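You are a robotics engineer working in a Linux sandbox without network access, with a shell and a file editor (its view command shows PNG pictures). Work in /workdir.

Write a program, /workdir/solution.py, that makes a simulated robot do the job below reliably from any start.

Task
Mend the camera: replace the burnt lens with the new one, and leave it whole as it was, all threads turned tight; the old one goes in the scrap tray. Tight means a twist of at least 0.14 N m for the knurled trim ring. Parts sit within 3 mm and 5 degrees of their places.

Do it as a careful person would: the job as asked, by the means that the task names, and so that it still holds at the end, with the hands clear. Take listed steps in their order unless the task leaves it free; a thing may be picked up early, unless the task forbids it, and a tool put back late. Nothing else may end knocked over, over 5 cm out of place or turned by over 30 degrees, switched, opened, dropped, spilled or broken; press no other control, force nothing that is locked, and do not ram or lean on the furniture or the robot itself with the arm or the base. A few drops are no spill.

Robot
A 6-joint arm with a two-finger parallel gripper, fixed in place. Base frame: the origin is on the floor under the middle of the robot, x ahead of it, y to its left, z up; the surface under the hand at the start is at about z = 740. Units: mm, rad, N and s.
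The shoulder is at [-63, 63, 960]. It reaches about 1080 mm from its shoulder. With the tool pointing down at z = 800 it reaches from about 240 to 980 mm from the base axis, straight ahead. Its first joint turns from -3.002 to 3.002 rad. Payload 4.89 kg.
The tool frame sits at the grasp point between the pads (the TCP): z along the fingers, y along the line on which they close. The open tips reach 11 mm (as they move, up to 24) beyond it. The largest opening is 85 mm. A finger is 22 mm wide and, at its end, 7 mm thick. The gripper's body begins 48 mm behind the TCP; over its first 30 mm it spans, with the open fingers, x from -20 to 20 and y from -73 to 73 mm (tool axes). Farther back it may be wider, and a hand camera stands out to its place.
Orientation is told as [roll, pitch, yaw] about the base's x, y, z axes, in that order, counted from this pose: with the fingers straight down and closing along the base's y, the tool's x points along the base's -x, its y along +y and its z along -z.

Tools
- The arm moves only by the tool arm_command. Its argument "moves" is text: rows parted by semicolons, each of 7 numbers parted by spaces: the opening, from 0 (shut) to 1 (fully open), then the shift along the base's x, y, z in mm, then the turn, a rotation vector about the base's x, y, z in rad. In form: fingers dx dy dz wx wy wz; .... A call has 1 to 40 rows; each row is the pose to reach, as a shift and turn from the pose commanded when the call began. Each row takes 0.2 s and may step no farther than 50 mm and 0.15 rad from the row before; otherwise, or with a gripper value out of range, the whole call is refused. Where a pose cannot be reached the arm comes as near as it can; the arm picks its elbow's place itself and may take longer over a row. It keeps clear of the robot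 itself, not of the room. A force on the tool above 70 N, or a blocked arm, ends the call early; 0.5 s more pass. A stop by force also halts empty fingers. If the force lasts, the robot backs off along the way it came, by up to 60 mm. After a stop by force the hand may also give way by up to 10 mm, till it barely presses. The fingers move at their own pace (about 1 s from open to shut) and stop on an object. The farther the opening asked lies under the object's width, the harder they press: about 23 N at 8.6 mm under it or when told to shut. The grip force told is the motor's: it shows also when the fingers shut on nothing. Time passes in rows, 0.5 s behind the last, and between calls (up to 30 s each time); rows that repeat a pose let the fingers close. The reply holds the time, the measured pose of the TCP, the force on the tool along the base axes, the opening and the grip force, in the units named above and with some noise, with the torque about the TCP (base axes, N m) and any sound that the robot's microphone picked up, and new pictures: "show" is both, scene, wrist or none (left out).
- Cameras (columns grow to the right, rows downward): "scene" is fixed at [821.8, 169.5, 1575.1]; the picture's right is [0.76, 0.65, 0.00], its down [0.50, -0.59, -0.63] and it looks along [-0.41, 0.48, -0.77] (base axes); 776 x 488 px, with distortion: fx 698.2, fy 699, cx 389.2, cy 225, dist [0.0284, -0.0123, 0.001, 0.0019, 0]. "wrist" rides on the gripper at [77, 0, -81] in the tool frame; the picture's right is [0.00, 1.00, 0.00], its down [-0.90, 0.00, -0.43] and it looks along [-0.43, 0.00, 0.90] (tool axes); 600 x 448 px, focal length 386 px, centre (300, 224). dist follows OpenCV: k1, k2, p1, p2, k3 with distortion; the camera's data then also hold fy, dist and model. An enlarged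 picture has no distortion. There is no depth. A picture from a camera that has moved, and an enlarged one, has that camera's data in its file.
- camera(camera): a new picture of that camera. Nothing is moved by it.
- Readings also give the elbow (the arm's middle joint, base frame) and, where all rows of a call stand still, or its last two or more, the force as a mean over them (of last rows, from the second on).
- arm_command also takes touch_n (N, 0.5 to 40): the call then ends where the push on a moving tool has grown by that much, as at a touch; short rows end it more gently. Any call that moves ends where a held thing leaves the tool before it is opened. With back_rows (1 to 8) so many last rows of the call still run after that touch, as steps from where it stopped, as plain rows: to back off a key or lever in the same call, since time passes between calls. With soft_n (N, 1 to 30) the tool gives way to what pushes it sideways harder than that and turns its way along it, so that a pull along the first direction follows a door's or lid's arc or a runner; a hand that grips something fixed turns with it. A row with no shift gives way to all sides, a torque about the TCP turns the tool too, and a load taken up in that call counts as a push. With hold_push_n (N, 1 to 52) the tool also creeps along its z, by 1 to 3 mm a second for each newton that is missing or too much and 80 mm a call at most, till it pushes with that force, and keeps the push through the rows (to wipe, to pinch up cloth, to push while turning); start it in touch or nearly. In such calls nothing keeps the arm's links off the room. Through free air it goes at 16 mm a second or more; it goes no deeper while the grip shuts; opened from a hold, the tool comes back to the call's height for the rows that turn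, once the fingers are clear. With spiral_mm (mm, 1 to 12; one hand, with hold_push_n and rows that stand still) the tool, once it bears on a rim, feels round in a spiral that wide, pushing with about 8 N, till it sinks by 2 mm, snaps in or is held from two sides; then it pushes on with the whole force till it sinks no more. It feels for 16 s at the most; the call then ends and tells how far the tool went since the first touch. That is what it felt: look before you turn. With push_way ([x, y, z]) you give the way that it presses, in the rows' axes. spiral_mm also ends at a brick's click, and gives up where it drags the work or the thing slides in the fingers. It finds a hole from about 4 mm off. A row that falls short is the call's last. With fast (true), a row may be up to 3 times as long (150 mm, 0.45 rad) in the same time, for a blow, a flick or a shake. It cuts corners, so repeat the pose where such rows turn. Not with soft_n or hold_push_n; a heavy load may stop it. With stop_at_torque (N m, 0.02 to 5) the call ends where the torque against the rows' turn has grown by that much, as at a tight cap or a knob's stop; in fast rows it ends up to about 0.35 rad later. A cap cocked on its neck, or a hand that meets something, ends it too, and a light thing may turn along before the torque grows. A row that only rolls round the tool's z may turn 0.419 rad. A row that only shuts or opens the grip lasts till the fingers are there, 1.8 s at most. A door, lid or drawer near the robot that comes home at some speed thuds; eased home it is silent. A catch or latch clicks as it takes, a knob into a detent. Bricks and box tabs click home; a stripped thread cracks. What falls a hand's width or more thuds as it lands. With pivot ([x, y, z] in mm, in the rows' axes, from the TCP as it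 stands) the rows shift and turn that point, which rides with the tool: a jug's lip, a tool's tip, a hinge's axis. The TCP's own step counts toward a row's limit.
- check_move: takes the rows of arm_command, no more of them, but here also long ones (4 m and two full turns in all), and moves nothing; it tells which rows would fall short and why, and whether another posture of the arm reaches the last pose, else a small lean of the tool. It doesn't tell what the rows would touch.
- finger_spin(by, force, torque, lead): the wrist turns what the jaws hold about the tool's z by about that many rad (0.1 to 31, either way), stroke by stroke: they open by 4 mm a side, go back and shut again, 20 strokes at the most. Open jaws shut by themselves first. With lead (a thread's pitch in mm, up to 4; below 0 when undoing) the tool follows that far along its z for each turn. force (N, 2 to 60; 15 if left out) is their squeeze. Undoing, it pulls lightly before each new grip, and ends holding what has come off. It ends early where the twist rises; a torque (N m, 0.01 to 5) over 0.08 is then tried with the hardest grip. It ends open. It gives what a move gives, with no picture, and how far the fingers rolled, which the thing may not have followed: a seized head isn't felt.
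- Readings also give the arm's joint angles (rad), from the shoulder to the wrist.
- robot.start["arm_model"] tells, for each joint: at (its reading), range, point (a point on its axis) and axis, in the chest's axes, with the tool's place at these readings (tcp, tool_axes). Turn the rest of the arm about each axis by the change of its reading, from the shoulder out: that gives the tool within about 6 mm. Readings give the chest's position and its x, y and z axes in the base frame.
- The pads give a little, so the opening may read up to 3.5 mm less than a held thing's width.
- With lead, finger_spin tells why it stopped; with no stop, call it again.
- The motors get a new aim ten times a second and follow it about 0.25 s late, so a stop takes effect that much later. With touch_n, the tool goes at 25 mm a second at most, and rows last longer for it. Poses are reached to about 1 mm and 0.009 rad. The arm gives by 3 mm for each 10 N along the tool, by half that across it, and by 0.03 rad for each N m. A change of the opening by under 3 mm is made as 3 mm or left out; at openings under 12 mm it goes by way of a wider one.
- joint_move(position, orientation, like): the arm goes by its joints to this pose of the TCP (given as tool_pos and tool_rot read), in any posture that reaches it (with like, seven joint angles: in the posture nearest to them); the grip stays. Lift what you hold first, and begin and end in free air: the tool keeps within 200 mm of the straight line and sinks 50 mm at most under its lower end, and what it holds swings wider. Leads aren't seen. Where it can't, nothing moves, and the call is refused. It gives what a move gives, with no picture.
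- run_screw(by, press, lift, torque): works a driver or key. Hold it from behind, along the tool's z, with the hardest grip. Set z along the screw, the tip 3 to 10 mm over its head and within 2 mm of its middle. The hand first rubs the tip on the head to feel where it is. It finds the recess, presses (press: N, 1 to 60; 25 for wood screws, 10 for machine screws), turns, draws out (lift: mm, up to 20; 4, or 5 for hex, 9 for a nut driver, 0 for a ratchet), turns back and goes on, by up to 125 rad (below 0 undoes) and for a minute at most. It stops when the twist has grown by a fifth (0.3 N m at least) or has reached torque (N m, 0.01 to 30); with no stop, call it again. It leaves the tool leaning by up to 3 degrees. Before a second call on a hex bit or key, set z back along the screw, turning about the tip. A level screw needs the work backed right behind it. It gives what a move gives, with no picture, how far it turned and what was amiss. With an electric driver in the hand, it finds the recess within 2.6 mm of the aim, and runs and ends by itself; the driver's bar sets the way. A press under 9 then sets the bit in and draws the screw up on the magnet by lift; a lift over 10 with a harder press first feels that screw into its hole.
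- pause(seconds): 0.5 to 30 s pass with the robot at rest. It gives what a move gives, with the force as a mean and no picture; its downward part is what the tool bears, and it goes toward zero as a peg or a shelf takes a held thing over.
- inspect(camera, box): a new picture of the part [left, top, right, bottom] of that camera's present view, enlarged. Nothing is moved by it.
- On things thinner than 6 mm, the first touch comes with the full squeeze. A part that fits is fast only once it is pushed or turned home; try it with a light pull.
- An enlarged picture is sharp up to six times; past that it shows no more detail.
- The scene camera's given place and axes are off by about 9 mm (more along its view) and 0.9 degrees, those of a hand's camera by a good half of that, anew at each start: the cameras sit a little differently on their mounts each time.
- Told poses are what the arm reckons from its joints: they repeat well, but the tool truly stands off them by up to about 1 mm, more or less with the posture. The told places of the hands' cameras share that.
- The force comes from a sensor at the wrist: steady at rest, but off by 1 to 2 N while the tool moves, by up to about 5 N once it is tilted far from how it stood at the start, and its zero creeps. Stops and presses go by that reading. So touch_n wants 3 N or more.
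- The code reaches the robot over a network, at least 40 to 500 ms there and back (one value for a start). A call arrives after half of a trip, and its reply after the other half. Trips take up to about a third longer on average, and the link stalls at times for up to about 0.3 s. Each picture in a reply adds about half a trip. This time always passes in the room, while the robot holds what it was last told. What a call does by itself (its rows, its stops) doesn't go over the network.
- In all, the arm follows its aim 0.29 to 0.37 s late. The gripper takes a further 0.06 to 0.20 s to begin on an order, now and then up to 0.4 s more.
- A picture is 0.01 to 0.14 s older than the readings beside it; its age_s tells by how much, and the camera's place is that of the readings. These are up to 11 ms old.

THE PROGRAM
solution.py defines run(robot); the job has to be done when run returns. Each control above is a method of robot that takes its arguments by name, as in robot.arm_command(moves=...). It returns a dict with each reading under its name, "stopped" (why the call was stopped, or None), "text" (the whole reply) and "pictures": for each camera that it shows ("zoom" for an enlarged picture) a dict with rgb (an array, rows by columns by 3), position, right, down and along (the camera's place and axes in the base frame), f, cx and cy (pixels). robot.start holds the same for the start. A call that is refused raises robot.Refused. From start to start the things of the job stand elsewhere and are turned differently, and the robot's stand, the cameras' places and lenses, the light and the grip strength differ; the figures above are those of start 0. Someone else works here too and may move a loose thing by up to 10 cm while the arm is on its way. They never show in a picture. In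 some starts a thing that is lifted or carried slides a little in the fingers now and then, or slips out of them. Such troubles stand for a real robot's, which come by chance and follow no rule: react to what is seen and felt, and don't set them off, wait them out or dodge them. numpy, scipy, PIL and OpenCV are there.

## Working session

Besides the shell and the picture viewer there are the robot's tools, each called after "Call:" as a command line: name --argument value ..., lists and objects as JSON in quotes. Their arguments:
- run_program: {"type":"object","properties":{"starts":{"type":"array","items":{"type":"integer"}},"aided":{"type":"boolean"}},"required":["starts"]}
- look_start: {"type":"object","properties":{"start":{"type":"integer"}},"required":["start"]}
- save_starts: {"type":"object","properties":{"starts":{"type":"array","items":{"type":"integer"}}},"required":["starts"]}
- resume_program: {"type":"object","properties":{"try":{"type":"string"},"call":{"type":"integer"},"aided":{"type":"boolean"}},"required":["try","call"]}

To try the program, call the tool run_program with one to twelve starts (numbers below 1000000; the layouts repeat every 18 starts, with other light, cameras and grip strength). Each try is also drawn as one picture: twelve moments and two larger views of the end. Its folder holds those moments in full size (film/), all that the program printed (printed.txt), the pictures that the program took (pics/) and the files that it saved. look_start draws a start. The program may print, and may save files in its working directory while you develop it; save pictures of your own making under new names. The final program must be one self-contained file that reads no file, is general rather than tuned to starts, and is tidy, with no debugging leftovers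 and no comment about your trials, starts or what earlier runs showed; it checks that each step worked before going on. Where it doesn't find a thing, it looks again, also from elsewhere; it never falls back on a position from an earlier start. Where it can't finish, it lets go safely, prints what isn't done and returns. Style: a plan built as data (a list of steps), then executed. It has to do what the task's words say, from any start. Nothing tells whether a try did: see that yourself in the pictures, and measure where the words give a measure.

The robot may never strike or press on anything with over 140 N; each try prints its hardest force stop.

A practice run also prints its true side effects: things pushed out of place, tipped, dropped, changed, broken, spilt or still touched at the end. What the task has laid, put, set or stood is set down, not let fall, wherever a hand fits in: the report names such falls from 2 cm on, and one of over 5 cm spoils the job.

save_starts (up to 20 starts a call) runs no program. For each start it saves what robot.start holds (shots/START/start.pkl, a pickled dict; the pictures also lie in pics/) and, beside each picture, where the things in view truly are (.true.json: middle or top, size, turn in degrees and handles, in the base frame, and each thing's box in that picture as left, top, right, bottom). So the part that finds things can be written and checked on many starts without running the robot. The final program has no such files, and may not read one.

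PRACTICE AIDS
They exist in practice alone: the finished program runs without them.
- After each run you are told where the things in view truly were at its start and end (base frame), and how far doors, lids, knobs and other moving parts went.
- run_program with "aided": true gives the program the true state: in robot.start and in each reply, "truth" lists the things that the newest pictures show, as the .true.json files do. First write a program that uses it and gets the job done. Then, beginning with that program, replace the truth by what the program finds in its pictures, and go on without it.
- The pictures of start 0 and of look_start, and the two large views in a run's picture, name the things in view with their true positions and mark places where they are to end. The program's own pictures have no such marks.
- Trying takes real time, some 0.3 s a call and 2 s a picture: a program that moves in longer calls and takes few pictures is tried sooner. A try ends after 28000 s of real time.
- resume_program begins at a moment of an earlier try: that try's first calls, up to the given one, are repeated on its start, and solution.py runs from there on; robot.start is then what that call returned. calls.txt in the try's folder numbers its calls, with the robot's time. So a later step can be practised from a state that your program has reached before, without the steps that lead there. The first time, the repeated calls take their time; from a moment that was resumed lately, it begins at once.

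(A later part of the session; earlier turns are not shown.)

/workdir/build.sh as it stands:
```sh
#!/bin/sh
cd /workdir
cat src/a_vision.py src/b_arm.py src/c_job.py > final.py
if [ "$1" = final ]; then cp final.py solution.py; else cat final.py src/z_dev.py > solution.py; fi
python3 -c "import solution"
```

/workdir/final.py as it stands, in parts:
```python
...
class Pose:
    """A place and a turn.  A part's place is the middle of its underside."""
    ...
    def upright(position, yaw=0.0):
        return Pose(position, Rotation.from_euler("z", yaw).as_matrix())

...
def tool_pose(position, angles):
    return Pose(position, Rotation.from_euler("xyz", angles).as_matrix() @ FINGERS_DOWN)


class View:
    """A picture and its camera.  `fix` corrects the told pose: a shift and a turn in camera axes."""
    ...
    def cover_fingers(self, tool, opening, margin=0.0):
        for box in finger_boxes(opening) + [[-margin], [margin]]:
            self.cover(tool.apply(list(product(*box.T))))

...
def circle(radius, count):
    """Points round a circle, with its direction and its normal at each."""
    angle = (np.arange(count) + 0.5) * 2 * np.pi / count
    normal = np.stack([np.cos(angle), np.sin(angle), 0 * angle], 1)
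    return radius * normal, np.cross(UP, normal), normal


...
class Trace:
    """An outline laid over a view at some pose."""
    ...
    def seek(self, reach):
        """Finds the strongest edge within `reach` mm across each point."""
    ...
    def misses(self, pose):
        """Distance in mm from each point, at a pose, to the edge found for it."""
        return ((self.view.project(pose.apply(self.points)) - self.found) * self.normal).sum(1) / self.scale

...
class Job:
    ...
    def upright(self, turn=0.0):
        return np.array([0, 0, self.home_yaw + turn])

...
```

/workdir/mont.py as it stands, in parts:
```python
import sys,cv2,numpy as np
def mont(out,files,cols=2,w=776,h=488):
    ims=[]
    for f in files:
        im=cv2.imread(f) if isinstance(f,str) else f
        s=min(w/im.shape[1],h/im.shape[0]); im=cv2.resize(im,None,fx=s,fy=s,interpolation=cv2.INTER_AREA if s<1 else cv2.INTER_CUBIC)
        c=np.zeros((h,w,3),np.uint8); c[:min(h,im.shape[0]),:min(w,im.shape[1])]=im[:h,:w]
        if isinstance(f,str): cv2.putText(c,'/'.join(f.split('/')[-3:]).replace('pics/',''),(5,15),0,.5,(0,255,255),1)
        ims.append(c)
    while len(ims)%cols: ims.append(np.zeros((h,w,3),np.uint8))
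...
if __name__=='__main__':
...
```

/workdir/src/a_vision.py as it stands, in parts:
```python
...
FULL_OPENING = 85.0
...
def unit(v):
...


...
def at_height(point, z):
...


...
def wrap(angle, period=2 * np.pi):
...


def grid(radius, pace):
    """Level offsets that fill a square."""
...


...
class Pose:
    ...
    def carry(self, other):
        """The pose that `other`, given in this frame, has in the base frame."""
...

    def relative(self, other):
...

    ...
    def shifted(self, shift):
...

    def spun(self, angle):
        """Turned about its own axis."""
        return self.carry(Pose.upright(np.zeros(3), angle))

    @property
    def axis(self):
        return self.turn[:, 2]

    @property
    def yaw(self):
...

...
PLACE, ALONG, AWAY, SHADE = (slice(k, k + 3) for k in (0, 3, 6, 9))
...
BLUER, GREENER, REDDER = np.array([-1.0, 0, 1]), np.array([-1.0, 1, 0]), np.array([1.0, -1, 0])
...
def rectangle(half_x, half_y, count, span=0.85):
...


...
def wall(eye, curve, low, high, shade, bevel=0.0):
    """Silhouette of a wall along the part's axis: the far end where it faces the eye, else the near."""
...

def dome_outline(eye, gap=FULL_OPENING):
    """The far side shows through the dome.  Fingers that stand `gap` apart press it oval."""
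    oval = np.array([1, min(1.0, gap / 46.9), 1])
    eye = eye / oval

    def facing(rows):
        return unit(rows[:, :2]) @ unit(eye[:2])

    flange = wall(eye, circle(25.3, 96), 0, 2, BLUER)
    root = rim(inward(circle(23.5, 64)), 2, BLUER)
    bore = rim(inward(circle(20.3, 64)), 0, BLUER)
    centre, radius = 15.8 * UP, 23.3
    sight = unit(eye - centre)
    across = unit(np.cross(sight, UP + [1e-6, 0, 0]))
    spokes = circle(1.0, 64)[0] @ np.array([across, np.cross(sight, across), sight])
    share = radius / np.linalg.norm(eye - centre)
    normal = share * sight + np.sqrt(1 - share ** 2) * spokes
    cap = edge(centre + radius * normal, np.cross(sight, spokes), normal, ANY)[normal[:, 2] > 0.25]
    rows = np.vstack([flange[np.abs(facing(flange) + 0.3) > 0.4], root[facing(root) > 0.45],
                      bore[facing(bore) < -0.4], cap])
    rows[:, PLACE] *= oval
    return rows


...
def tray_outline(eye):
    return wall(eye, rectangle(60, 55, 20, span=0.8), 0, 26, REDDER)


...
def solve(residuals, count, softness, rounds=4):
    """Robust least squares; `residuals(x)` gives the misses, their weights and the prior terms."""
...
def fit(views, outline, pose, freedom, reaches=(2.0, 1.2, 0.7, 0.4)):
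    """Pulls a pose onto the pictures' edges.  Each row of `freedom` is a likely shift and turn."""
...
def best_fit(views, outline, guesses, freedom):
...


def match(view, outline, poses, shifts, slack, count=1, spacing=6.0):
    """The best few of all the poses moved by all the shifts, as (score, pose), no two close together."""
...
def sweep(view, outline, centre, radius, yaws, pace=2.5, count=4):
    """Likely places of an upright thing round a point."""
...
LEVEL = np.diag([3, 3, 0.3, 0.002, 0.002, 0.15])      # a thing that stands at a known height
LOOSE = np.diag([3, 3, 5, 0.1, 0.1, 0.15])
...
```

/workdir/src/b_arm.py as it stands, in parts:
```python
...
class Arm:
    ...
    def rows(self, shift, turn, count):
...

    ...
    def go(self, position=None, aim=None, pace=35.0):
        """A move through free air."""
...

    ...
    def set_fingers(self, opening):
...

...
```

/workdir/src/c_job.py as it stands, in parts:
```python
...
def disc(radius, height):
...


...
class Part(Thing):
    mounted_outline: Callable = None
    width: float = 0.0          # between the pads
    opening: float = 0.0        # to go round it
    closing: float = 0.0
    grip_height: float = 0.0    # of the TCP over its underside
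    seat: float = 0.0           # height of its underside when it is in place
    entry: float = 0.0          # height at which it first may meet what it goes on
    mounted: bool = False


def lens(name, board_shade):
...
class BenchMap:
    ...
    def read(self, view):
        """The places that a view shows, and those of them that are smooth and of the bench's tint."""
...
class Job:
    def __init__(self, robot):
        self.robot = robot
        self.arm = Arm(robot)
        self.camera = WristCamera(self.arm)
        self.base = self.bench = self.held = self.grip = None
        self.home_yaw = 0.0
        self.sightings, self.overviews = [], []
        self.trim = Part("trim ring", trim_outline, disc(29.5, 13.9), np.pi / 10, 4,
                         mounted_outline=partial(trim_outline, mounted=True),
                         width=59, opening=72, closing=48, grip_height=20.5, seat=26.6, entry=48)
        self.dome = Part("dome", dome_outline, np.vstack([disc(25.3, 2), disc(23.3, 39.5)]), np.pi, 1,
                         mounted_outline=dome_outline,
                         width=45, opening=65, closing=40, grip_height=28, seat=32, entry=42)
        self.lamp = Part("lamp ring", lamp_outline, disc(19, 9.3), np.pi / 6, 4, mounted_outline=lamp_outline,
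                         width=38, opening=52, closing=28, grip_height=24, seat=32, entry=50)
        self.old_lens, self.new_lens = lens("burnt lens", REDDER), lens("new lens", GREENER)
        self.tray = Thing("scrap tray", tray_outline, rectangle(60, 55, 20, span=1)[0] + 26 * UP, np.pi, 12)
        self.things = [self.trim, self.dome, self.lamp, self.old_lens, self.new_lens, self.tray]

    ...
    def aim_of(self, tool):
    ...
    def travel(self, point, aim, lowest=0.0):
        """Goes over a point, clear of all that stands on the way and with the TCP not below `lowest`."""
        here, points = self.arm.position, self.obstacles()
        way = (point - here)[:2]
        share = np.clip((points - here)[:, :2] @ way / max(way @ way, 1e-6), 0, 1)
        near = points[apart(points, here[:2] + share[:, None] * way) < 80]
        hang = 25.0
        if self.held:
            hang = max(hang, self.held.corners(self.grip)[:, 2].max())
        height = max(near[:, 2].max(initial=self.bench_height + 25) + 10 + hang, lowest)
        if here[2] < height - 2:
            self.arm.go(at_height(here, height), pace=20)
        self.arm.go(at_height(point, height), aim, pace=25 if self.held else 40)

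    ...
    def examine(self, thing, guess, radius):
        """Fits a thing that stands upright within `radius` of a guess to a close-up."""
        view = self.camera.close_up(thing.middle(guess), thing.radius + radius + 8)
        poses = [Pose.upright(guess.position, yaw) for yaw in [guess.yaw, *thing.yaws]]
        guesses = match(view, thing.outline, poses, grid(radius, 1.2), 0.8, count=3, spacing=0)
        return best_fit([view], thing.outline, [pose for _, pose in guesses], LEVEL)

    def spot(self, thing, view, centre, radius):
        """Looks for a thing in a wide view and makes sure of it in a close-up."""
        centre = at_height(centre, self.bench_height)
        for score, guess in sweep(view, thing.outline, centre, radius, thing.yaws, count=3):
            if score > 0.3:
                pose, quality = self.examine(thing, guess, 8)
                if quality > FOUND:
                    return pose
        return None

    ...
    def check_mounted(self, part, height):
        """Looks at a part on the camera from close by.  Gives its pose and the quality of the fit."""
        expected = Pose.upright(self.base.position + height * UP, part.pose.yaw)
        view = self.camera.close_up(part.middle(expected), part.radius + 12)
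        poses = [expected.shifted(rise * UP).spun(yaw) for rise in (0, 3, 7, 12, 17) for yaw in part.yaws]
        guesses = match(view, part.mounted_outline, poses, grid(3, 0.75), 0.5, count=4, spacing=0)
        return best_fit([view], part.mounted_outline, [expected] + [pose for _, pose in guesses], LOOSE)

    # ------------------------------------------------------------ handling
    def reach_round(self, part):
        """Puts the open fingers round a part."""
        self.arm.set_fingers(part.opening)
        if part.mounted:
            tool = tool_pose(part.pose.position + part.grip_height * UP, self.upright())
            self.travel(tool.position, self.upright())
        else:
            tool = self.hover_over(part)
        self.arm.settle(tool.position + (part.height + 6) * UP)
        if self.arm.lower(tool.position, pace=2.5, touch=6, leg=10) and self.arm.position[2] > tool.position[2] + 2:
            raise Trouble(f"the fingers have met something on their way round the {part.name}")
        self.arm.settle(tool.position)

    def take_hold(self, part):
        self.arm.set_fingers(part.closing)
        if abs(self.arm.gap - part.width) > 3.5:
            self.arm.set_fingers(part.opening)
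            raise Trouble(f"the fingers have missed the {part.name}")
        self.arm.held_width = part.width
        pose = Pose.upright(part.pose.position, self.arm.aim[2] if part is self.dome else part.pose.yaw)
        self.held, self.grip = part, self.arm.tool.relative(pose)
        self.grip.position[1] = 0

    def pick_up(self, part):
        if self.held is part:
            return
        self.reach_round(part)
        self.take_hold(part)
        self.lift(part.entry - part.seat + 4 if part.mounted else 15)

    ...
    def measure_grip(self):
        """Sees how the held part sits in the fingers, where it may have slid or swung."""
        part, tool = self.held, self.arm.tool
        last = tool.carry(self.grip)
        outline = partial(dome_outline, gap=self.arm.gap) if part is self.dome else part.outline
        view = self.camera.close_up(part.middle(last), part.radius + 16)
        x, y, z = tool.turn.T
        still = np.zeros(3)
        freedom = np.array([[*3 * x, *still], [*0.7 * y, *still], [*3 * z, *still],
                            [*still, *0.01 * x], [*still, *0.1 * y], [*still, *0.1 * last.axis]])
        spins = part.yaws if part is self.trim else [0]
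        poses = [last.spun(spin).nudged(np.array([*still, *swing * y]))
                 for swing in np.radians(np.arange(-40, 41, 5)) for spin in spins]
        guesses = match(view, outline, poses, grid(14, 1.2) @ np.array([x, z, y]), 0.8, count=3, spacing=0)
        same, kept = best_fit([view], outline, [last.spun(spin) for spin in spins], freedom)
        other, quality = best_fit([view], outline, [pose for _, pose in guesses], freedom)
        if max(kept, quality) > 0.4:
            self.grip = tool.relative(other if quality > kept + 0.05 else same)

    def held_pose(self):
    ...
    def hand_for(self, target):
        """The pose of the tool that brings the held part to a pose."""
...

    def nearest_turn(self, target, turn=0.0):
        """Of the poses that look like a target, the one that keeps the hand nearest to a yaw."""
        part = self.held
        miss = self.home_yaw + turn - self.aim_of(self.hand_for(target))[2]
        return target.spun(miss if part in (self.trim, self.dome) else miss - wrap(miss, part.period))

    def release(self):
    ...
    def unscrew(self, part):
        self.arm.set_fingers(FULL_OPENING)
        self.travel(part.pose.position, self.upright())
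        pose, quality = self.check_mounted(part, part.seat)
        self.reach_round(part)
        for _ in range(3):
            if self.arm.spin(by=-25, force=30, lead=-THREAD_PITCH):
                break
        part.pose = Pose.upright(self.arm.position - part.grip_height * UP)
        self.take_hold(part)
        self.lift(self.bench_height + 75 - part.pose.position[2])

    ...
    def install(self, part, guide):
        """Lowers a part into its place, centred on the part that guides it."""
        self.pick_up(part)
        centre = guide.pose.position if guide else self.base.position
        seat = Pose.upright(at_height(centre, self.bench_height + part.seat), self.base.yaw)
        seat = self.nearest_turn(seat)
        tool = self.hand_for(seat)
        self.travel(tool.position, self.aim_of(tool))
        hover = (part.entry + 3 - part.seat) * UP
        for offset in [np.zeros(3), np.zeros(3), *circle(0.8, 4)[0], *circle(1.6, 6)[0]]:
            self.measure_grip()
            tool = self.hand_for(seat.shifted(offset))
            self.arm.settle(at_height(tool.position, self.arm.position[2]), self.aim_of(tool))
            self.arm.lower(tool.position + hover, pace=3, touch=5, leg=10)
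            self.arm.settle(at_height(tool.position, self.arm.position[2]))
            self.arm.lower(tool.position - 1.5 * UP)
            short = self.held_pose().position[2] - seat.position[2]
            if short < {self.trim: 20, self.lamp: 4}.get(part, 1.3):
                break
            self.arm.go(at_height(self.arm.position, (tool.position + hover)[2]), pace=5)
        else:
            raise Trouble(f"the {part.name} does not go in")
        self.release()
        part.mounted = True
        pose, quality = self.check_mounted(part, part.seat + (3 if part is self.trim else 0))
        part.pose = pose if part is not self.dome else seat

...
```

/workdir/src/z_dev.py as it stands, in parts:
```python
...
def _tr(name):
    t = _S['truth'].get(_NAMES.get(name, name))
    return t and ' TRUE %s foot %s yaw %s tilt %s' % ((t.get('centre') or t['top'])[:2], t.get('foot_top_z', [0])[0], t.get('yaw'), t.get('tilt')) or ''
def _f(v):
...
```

```bash
cd /workdir && sed 's/stopped in row [0-9]*: the force on the tool changed by as much a/touch/' runs/012_start14/printed.txt | cut -c1-200
```

```text
== find the camera @0 t=0 cpu=0
== calibrate the wrist camera @5 t=6 cpu=4
   cal [-6.575e+00 -2.268e+00 -9.881e+00 -2.000e-03  1.100e-02  9.000e-03] <560.1 759.5 740.0 y-0 t0.0> [0.83 0.67 0.85 0.61 0.63 0.63]
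== find the tray, the new lens and free room @17 t=28 cpu=4
   note@19 out of reach, approached as far as the arm can: row 3 (row 3: joint 3 at its end (1 is at the shoulder); short by 19.0 mm and 0.0 rad)
   examine@22 scrap tray (<389.3 812.0 740.0 y0 t0.0> 0.50)  TRUE [390.0, 810.0] foot 0 yaw 0.0 tilt None
   examine@23 new lens (<456.1 644.7 740.0 y39 t0.1> 0.92)  TRUE [456.0, 645.0] foot 740.0 yaw -51.0 tilt 0
== feel the height of the bench @32 t=53 cpu=17
   free_spot@36 new lens [563.12, 645.5, 740.0]  TRUE [456.0, 645.0] foot 740.0 yaw -51.0 tilt 0
   stop@38 stopped in row 23: the force on the tool changed by as much  [563.1, 645.7, 763.7] [-0.1, -0.5, 1.3] 30.0
== unscrew the trim ring @39 t=66 cpu=17
   check_mounted@43 trim ring (<559.9 759.5 766.9 y4 t0.1> 0.82)  TRUE [560.0, 760.0] foot 767.0 yaw 0.0 tilt 0
   MOVED knurled trim ring [560.0, 760.0, 774.0] -> [560.0, 760.0, 782.0] 149.0 0 call 57
   spin {'by': -25, 'force': 30, 'lead': -1.5} it has come off its thread and is still held [560.4, 760.3, 796.3] [0.01, -0.005, -2.718] -15.184 58.0
   grip@60 trim ring [ 0.35  0.22 21.26] pitch -0.7 roll 0.5 q (0.91, 0.91) gap 58.0 <561.0 760.3 814.1 y10 t0.4>  TRUE [561.0, 760.0] foot 814.0 yaw 149.0 tilt 0
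== lay the trim ring aside @60 t=164 cpu=17
   free_spot@64 trim ring [557.12, 633.5, 739.93]  TRUE [558.0, 633.0] foot 824.0 yaw -1.0 tilt 1
   grip@65 trim ring [ 0.75 -0.44 21.69] pitch -0.9 roll 0.5 q (0.87, 0.86) gap 58.0 <557.2 632.4 824.8 y-141 t1.0>  TRUE [558.0, 633.0] foot 824.0 yaw -1.0 tilt 1
   stop@68 touch [557.1, 634.2, 762.2] [0.6, -0.1, 0.0] 58.0
   examine@71 trim ring (<556.7 633.5 739.8 y3 t0.0> 0.86)  TRUE [557.0, 634.0] foot 740.0 yaw -1.0 tilt 0
== lay the dome aside @71 t=186 cpu=18
   grip@90 dome [ 0.72 -0.3  27.65] pitch 0.1 roll -0.2 q (0.45, 0.45) gap 45.2 <559.7 758.8 786.0 y52 t0.3>  TRUE [560.0, 760.0] foot 786.0 yaw 0.0 tilt 0
   free_spot@94 dome [650.12, 597.5, 739.93]  TRUE [650.0, 597.0] foot 800.0 yaw 0.0 tilt 0
   grip@95 dome [ 1.05 -0.05 27.35] pitch -0.2 roll -0.1 q (0.7, 0.7) gap 45.2 <649.6 596.4 800.3 y54 t0.4>  TRUE [650.0, 597.0] foot 800.0 yaw 0.0 tilt 0
   stop@98 touch [650.6, 598.4, 768.0] [0.4, -0.1, 0.2] 45.2
   examine@101 dome (<650.6 598.2 739.9 y-0 t0.0> 0.70)  TRUE [651.0, 599.0] foot 740.0 yaw 0.0 tilt 0
== lay the lamp ring aside @101 t=233 cpu=19
   grip@112 lamp ring [ 0.05  0.   24.77] pitch 0.1 roll 0.1 q (0.35, 0.36) gap 37.6 <560.2 759.4 793.3 y-0 t0.0>  TRUE [560.0, 759.0] foot 793.0 yaw 0.0 tilt 0
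   free_spot@116 lamp ring [380.12, 687.5, 739.93]  TRUE [380.0, 687.0] foot 800.0 yaw 0.0 tilt 0
   grip@117 lamp ring [ 0.29 -0.36 25.7 ] pitch 0.7 roll 0.0 q (0.54, 0.54) gap 37.6 <379.9 687.2 799.3 y1 t0.6>  TRUE [380.0, 687.0] foot 800.0 yaw 0.0 tilt 0
   stop@120 stopped in row 10: the force on the tool changed by as much  [380.3, 688.2, 764.9] [-0.1, 0.5, 0.8] 37.6
   examine@123 lamp ring (<380.1 687.1 739.6 y15 t0.0> 0.86)  TRUE [380.0, 687.0] foot 740.0 yaw 0.0 tilt 0
== put the burnt lens in the scrap tray @123 t=269 cpu=19
   grip@138 burnt lens [-0.76 -0.44 33.62] pitch 0.2 roll -0.1 q (0.84, 0.84) gap 14.0 <561.1 759.3 775.9 y-0 t0.2>  TRUE [561.0, 760.0] foot 776.0 yaw 0.0 tilt 0
   examine@142 scrap tray (<385.3 818.4 739.9 y90 t0.0> 0.51)  TRUE [390.0, 810.0] foot 0 yaw 0.0 tilt None
   grip@144 burnt lens [-1.36 -0.68 33.16] pitch 1.1 roll -0.1 q (0.46, 0.47) gap 14.0 <386.3 819.1 776.0 y-0 t1.0>  TRUE [386.0, 819.0] foot 776.0 yaw 0.0 tilt 0
   stop@147 stopped in row 10: the force on the tool changed by as much  [383.9, 816.9, 777.0] [-0.1, 0.6, 0.6] 14.0
== measure the empty socket @149 t=310 cpu=20
   cal [-6.592e+00 -2.621e+00 -9.748e+00 -3.000e-03  1.100e-02  9.000e-03] <560.1 759.5 739.9 y-0 t0.0> [0.79 0.64 0.91 0.59 0.6  0.68 0.78 0.77 0.69 0.77]
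== put the new lens in @161 t=331 cpu=21
   examine@166 new lens (<455.7 644.5 739.8 y39 t0.0> 0.87)  TRUE [456.0, 645.0] foot 740.0 yaw -51.0 tilt 0
   grip@182 new lens [-0.22 -0.18 33.44] pitch 0.2 roll 0.1 q (0.8, 0.8) gap 14.0 <456.2 644.3 754.1 y39 t0.2>  TRUE [456.0, 644.0] foot 755.0 yaw -51.0 tilt 0
   grip@185 new lens [-0.53 -0.56 33.37] pitch 0.1 roll 0.2 q (0.81, 0.78) gap 14.0 <559.9 758.8 780.9 y1 t0.2>  TRUE [559.0, 759.0] foot 782.0 yaw -90.0 tilt 0
   stop@199 touch [560.0, 759.7, 798.8] [0.0, 0.3, 0.3] 14.0
   check_mounted@202 new lens (<560.8 759.4 766.1 y-0 t1.4> 0.78)  TRUE [560.0, 759.0] foot 766.0 yaw -90.0 tilt 0
== put the lamp ring back @202 t=390 cpu=21
   examine@207 lamp ring (<379.9 687.0 739.5 y15 t0.0> 0.87)  TRUE [380.0, 687.0] foot 740.0 yaw 0.0 tilt 0
   grip@222 lamp ring [-0.3  -0.33 24.59] pitch 0.7 roll -0.1 q (0.93, 0.93) gap 37.6 <380.5 686.7 753.7 y16 t0.6>  TRUE [380.0, 687.0] foot 755.0 yaw 0.0 tilt 0
   grip@225 lamp ring [-0.12 -0.16 24.42] pitch 0.7 roll -0.1 q (0.82, 0.83) gap 37.6 <560.7 759.3 799.9 y30 t0.8>  TRUE [561.0, 760.0] foot 801.0 yaw 15.0 tilt 0
   check_mounted@243 lamp ring (<560.7 759.8 771.2 y30 t0.6> 0.64)  TRUE [561.0, 760.0] foot 772.0 yaw 15.0 tilt 0
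== put the dome back @243 t=449 cpu=22
   examine@248 dome (<650.6 598.0 739.8 y1 t0.0> 0.70)  TRUE [651.0, 599.0] foot 740.0 yaw 0.0 tilt 0
   grip@262 dome [ 0.46 -0.16 27.48] pitch 0.0 roll -0.3 q (0.7, 0.7) gap 44.9 <650.3 597.4 755.1 y56 t0.3>  TRUE [651.0, 598.0] foot 755.0 yaw -1.0 tilt 0
   grip@265 dome [ 0.47 -0.29 26.48] pitch -0.3 roll -0.6 q (0.55, 0.55) gap 44.9 <561.4 759.7 800.8 y54 t0.8>  TRUE [562.0, 761.0] foot 800.0 yaw -1.0 tilt 0
   stop@279 touch [560.8, 760.3, 807.3] [-0.1, 0.4, 1.1] 44.9
   grip@281 dome [ 0.26 -0.21 27.37] pitch -0.3 roll -0.9 q (0.41, 0.41) gap 44.9 <560.9 760.0 784.0 y54 t0.8>  TRUE [561.0, 761.0] foot 784.0 yaw 1.0 tilt 0
   stop@294 touch [561.1, 759.9, 807.5] [-0.3, 0.1, 0.8] 44.9
   grip@296 dome [ 0.44 -0.51 26.72] pitch -0.3 roll -1.0 q (0.42, 0.42) gap 44.9 <561.0 759.3 785.0 y54 t1.0>  TRUE [562.0, 760.0] foot 784.0 yaw 3.0 tilt 0
   stop@308 touch [561.2, 760.9, 807.5] [-0.6, 0.3, 0.9] 44.9
   grip@310 dome [ 0.16 -0.07 27.36] pitch -0.5 roll -1.0 q (0.42, 0.42) gap 44.9 <561.2 760.8 784.0 y54 t1.1>  TRUE [561.0, 762.0] foot 784.0 yaw 5.0 tilt 0
   stop@319 touch [560.3, 759.7, 807.3] [-0.3, 1.2, 0.7] 44.9
   grip@321 dome [ 0.47 -0.13 27.36] pitch -0.4 roll -1.1 q (0.42, 0.43) gap 44.9 <560.3 759.2 785.1 y55 t1.1>  TRUE [561.0, 760.0] foot 785.0 yaw 6.0 tilt 0
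   stop@327 touch [560.6, 759.4, 807.6] [-0.3, 0.6, 0.8] 44.9
   grip@329 dome [ 0.48 -0.23 27.44] pitch -0.3 roll -1.0 q (0.46, 0.46) gap 44.9 <560.3 759.2 784.4 y56 t1.1>  TRUE [561.0, 760.0] foot 784.0 yaw 7.0 tilt 0
   stop@343 touch [561.2, 760.1, 799.5] [-0.6, 0.2, 0.5] 44.9
   check_mounted@346 dome (<561.5 760.2 772.2 y56 t0.6> 0.39)  TRUE [562.0, 761.0] foot 772.0 yaw 7.0 tilt 0
== put the trim ring back @346 t=590 cpu=24
   examine@351 trim ring (<556.8 633.6 739.9 y3 t0.0> 0.87)  TRUE [557.0, 634.0] foot 740.0 yaw -1.0 tilt 0
   grip@362 trim ring [ 0.58 -0.33 20.31] pitch -0.2 roll -0.0 q (0.89, 0.89) gap 58.0 <556.4 633.3 755.2 y3 t0.1>  TRUE [557.0, 634.0] foot 755.0 yaw -2.0 tilt 0
   grip@365 trim ring [ 0.87 -0.52 20.18] pitch -0.2 roll -0.0 q (0.9, 0.9) gap 58.0 <559.5 758.6 826.1 y21 t0.1>  TRUE [560.0, 760.0] foot 826.0 yaw -2.0 tilt 0
   stop@380 touch [560.9, 760.4, 791.9] [-0.6, 0.4, 0.6] 58.0
   check_mounted@383 trim ring (<559.9 759.2 769.6 y4 t0.1> 0.84)  TRUE [560.0, 760.0] foot 770.0 yaw -18.0 tilt 0
== turn the trim ring tight @383 t=647 cpu=25
   spin {'by': 20, 'force': 20, 'lead': 1.5, 'torque': 0.35} the twist at the wrist rose to the torque asked for [560.0, 759.6, 788.9] [0.009, -0.009, 0.569] 12.654 72.8
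   check_mounted@395 trim ring (<560.1 759.4 766.7 y3 t0.1> 0.81)  TRUE [560.0, 760.0] foot 767.0 yaw -19.0 tilt 0
== take the hand away @395 t=726 cpu=25
   note@397 out of reach, approached as far as the arm can: row 4 (row 4: joint 3 at its end (1 is at the shoulder); short by 10.0 mm and 0.0 rad)
The camera is mended.
```

View /workdir/runs/012_start14/film.png

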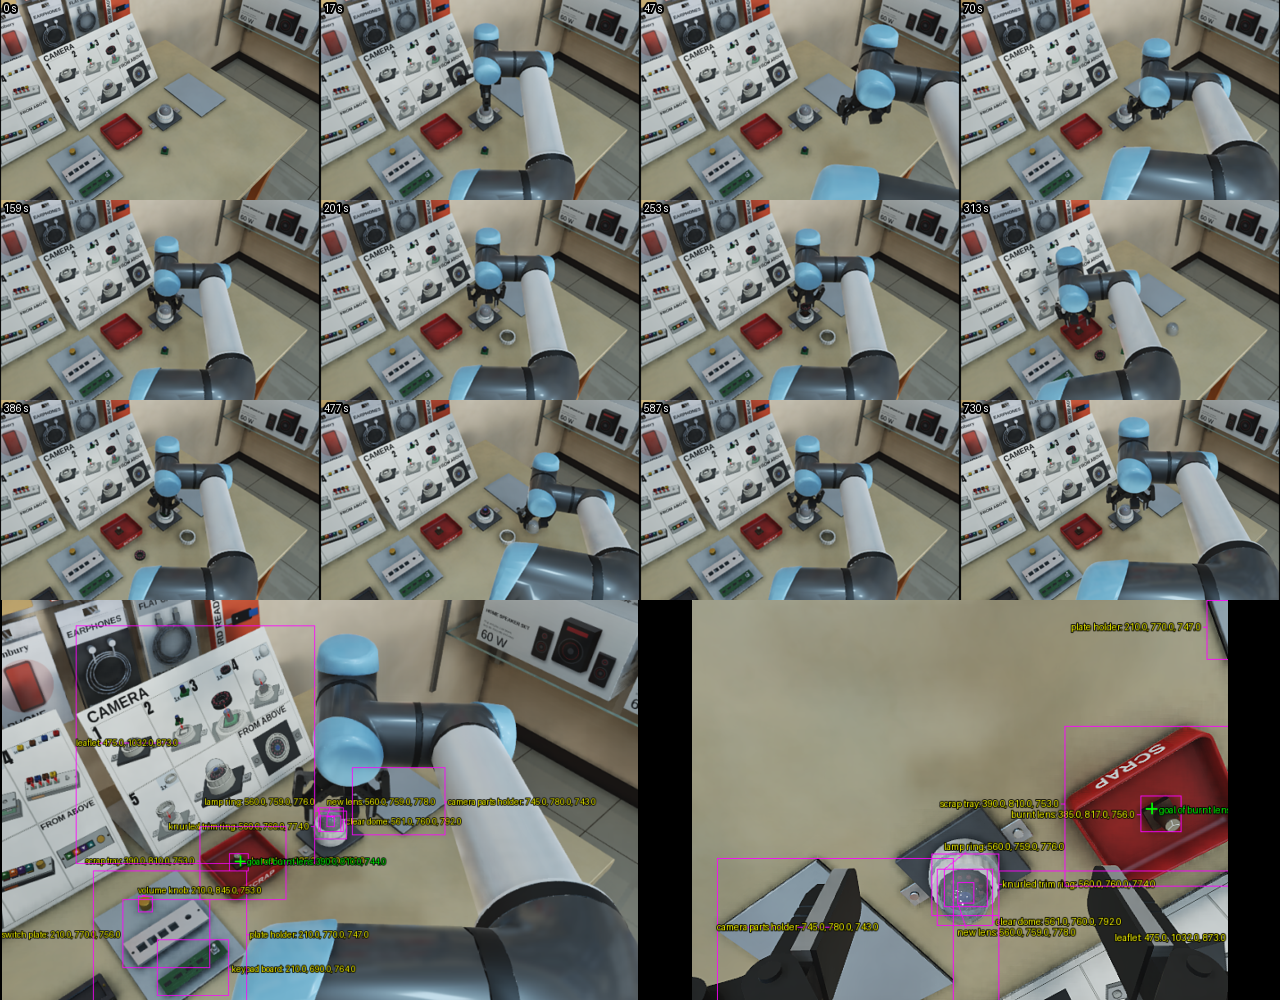

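```bash
cd /workdir && cat > dv.py <<'E'
import sys,pickle,glob
sys.path.insert(0,'/workdir')
from final import *
import final as F
from mont import mont
def load(run):
    run=glob.glob(f'/workdir/runs/{run}*')[0]
    V={e['call']:e for e in pickle.load(open(run+'/views.pkl','rb'))}
    for e in V.values(): e['path']=run+'/'+e['file']
    return V
def tool(e): return tool_pose(e['tool'],e['rot'])
def view(e,fix=None):
    p=dict(e['pic']);p['rgb']=cv2.imread(e['path'])[...,::-1]
    v=View(p,np.array(e['fix']) if fix is None else fix);v.cover_fingers(tool(e),e['gap'],e['margin']);return v
def base(e): return Pose.upright(*e['base'])
def true(e,name):
    t=e['truth'][name]
    return Pose.upright([*t['centre'][:2],t['foot_top_z'][0]] if 'centre' in t else [*t['top'][:2],740],np.radians(t['yaw']))
def draw(v,outline=None,pose=None,reach=1.2,text=''):
    im=np.clip(v.rgb*(130/v.rgb.mean())**.7,0,255).astype(np.uint8)[...,::-1].copy()
    if outline:
        t=Trace(v,outline,pose)
        if len(t.uv):
            t.seek(max(reach,4/t.scale))
            for p,m,w in zip(t.uv,t.misses(pose),t.weight):
                cv2.circle(im,tuple(int(round(q*16)) for q in p),20,(0,255,0) if abs(m)<max(.3,1/t.scale) and w>.5 else (0,0,255),-1,cv2.LINE_AA,4)
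    cv2.putText(im,str(text),(5,18),0,.55,(0,255,255),1)
    return im
def fmt(v): return '<%.2f %.2f %.2f y%.1f t%.1f>' % (*v.position, np.degrees(v.yaw), np.degrees(v.tilt))
E
python3 - <<'E'
from dv import *
V=load('012');print(list(V))
ims=[draw(view(V[c]),tray_outline,true(V[c],'wdc scrap'),text=c) for c in (22,142)]
ims+=[draw(view(V[c]),text=c) for c in (243,281,346)]
ims.append(cv2.imread('runs/012_start14/map.png'))
mont('pics/m.png',ims,3,600,448)
E
```

```text
[4, 5, 8, 10, 12, 15, 17, 21, 22, 23, 26, 29, 32, 36, 43, 60, 64, 65, 71, 90, 94, 95, 101, 112, 116, 117, 123, 138, 142, 144, 154, 157, 159, 161, 166, 182, 185, 202, 207, 222, 225, 243, 248, 262, 265, 281, 296, 310, 321, 329, 346, 351, 362, 365, 383, 395]
```

View /workdir/pics/m.png

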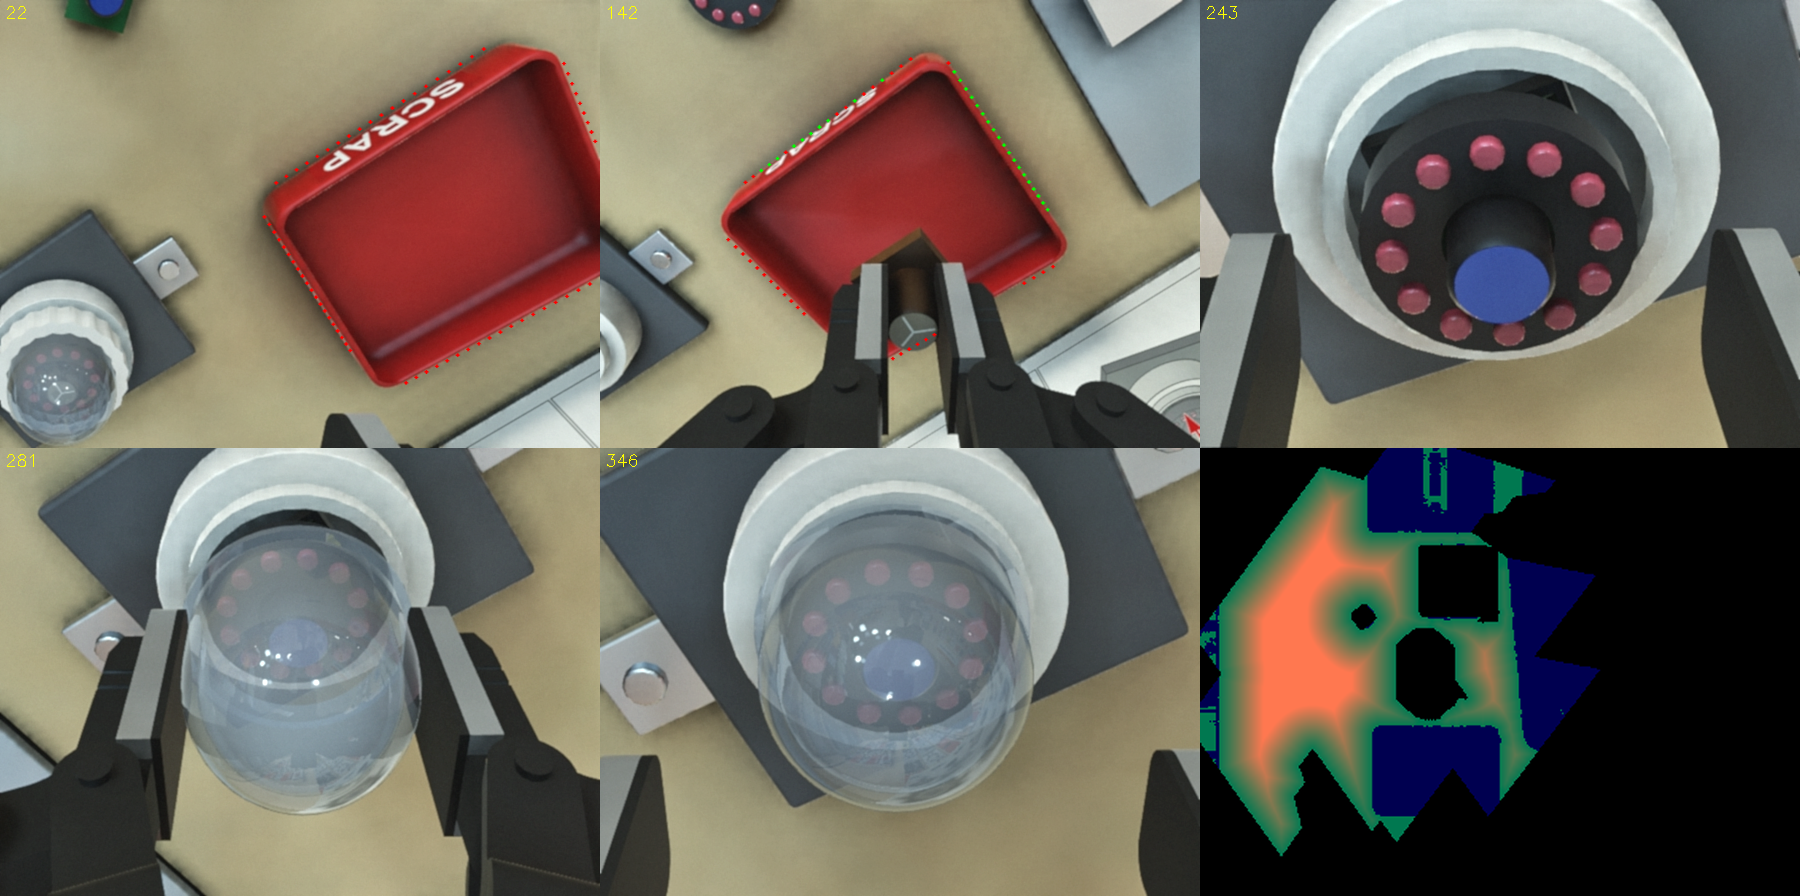

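```bash
cd /workdir && python3 - <<'E'
from dv import *
V=load('012')
vs=[view(V[c]) for c in (21,22,26,29,32,142)]
P=true(V[22],'wdc scrap').shifted([0,-.5,0])
best=[]
for hx in (59,59.5,60):
  for h in (24,25,26):
    for bev in (0,1.5,3,4.5):
      for low in (0,1.5,3):
        o=lambda eye: wall(eye, rectangle(hx, hx-5, 20, span=0.8), low, h, REDDER,bevel=bev)
        p,q=fit(vs,o,P,LEVEL,(2,1));best.append((round(q,2),hx,h,bev,low,fmt(p)))
for b in sorted(best)[::-1][:8]: print(b)
E
```

```text
(0.79, 59.5, 26, 3, 0, '<390.05 809.66 741.17 y0.0 t0.1>')
(0.79, 59.5, 25, 1.5, 1.5, '<390.06 809.67 741.10 y0.0 t0.1>')
(0.79, 59.5, 25, 1.5, 0, '<390.03 809.95 741.02 y0.0 t0.1>')
(0.79, 59.5, 24, 0, 1.5, '<390.04 809.98 740.98 y0.1 t0.0>')
(0.78, 59.5, 26, 1.5, 1.5, '<390.04 809.85 740.11 y0.1 t0.1>')
(0.78, 59.5, 26, 0, 3, '<390.04 810.06 739.06 y0.1 t0.1>')
(0.78, 59.5, 25, 0, 3, '<390.05 809.88 740.06 y0.1 t0.1>')
(0.77, 59.5, 25, 0, 1.5, '<390.03 810.12 739.99 y0.1 t0.1>')
```

```bash
cd /workdir && python3 - <<'E'
def sub(path,pairs):
    s=open(path).read()
    for a,b in pairs:
        assert s.count(a)==1,(s.count(a),a)
        s=s.replace(a,b)
    open(path,'w').write(s)
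open('ed.py','w').write('''def sub(path,pairs):
    s=open(path).read()
    for a,b in pairs:
        assert s.count(a)==1,(s.count(a),a)
        s=s.replace(a,b)
    open(path,'w').write(s)
''')
sub('src/a_vision.py',[
('return wall(eye, rectangle(60, 55, 20, span=0.8), 0, 26, REDDER)','return wall(eye, rectangle(59.5, 54.5, 20, span=0.8), 3, 25, REDDER)'),
('''def dome_outline(eye, gap=FULL_OPENING):
    """The far side shows through the dome.  Fingers that stand `gap` apart press it oval."""
    oval = np.array([1, min(1.0, gap / 46.9), 1])
    eye = eye / oval
''','''def dome_outline(eye, squeeze=np.zeros(3)):
    """The far side shows through the dome.  `squeeze` is the share and way by which it is pressed oval."""
    oval = np.eye(3) - np.outer(squeeze, unit(squeeze))
    eye = np.linalg.solve(oval, eye)
'''),
('    rows[:, PLACE] *= oval\n','    rows[:, PLACE] = rows[:, PLACE] @ oval\n'),
('''    def spun(self, angle):
        """Turned about its own axis."""
        return self.carry(Pose.upright(np.zeros(3), angle))
''','''    def spun(self, angle):
        """Turned about its own axis."""
        return self.carry(Pose.upright(np.zeros(3), angle))

    def spun_like(self, other, period):
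        """Of the turns that look alike (all of them if the period is 0), the nearest to another pose's."""
        spin = self.relative(other).yaw
        return self.spun(spin - wrap(spin, period) if period else spin)
'''),
])
sub('src/c_job.py',[
('''        height = max(near[:, 2].max(initial=self.bench_height + 25) + 10 + hang, lowest)
''','''        height = near[:, 2].max(initial=self.bench_height + 25) + 10 + hang
'''),
('self.arm.go(at_height(point, height), aim, pace=25 if self.held else 40)','self.arm.go(at_height(point, max(height, lowest)), aim, pace=25 if self.held else 40)'),
('disc(23.3, 39.5)]), np.pi, 1,','disc(23.3, 39.5)]), 0.0, 1,'),
('''        poses = [Pose.upright(guess.position, yaw) for yaw in [guess.yaw, *thing.yaws]]
        guesses = match(view, thing.outline, poses, grid(radius, 1.2), 0.8, count=3, spacing=0)
        return best_fit([view], thing.outline, [pose for _, pose in guesses], LEVEL)
''','''        yaws = np.arange(3 * thing.steps) * thing.period / (3 * thing.steps)
        poses = [Pose.upright(guess.position, guess.yaw + yaw) for yaw in np.unique(yaws)]
        guesses = match(view, thing.outline, poses, grid(radius, 1.2), 0.8, count=3, spacing=0)
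        pose, quality = best_fit([view], thing.outline, [pose for _, pose in guesses], LEVEL)
        return pose.spun_like(thing.pose or guess, thing.period), quality
'''),
('''sweep(view, thing.outline, centre, radius, thing.yaws, count=3):''','''sweep(view, thing.outline, centre, radius, thing.yaws, max(2.5, thing.radius / 12), 3):'''),
('''        return best_fit([view], part.mounted_outline, [expected] + [pose for _, pose in guesses], LOOSE)
''','''        pose, quality = best_fit([view], part.mounted_outline, [expected] + [pose for _, pose in guesses], LOOSE)
        return pose.spun_like(expected, part.period), quality
'''),
('''            self.travel(tool.position, self.upright())
        else:
''','''            self.travel(tool.position, self.upright())
            if part.home_yaw is None:
                part.home_yaw = self.check_mounted(part, part.seat)[0].yaw
                part.pose = Pose.upright(part.pose.position, part.home_yaw)
        else:
'''),
('''    mounted: bool = False
''','''    mounted: bool = False
    home_yaw: float = None      # how it was turned in the camera
'''),
('''        pose = Pose.upright(part.pose.position, self.arm.aim[2] if part is self.dome else part.pose.yaw)
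        self.held, self.grip = part, self.arm.tool.relative(pose)
''','''        self.held, self.grip = part, self.arm.tool.relative(part.pose)
'''),
('''        outline = partial(dome_outline, gap=self.arm.gap) if part is self.dome else part.outline
''','''        outline = part.outline
        if part is self.dome:
            outline = partial(outline, squeeze=max(0.0, 1 - self.arm.gap / 46.9) * self.grip.turn[1])
'''),
('''            self.grip = tool.relative(other if quality > kept + 0.05 else same)
''','''            self.grip = tool.relative((other if quality > kept + 0.05 else same).spun_like(last, part.period))
'''),
('''    def nearest_turn(self, target, turn=0.0):
        """Of the poses that look like a target, the one that keeps the hand nearest to a yaw."""
        part = self.held
        miss = self.home_yaw + turn - self.aim_of(self.hand_for(target))[2]
        return target.spun(miss if part in (self.trim, self.dome) else miss - wrap(miss, part.period))
''','''    def within_turn(self, target):
        """The target, or a pose that looks like it if the hand would have to turn far."""
        miss = self.home_yaw - self.aim_of(self.hand_for(target))[2]
        return target if abs(miss) < 1.1 else target.spun_like(target.spun(miss), self.held.period)
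'''),
('''        seat = Pose.upright(at_height(centre, self.bench_height + part.seat), self.base.yaw)
        seat = self.nearest_turn(seat)
''','''        yaw = self.base.yaw if part.home_yaw is None else part.home_yaw
        seat = self.within_turn(Pose.upright(at_height(centre, self.bench_height + part.seat), yaw))
'''),
('''        self.arm.set_fingers(FULL_OPENING)
        self.travel(part.pose.position, self.upright())
        pose, quality = self.check_mounted(part, part.seat)
        self.reach_round(part)
''','''        self.reach_round(part)
'''),
])
E
./build.sh
```

```text
(no output)
```

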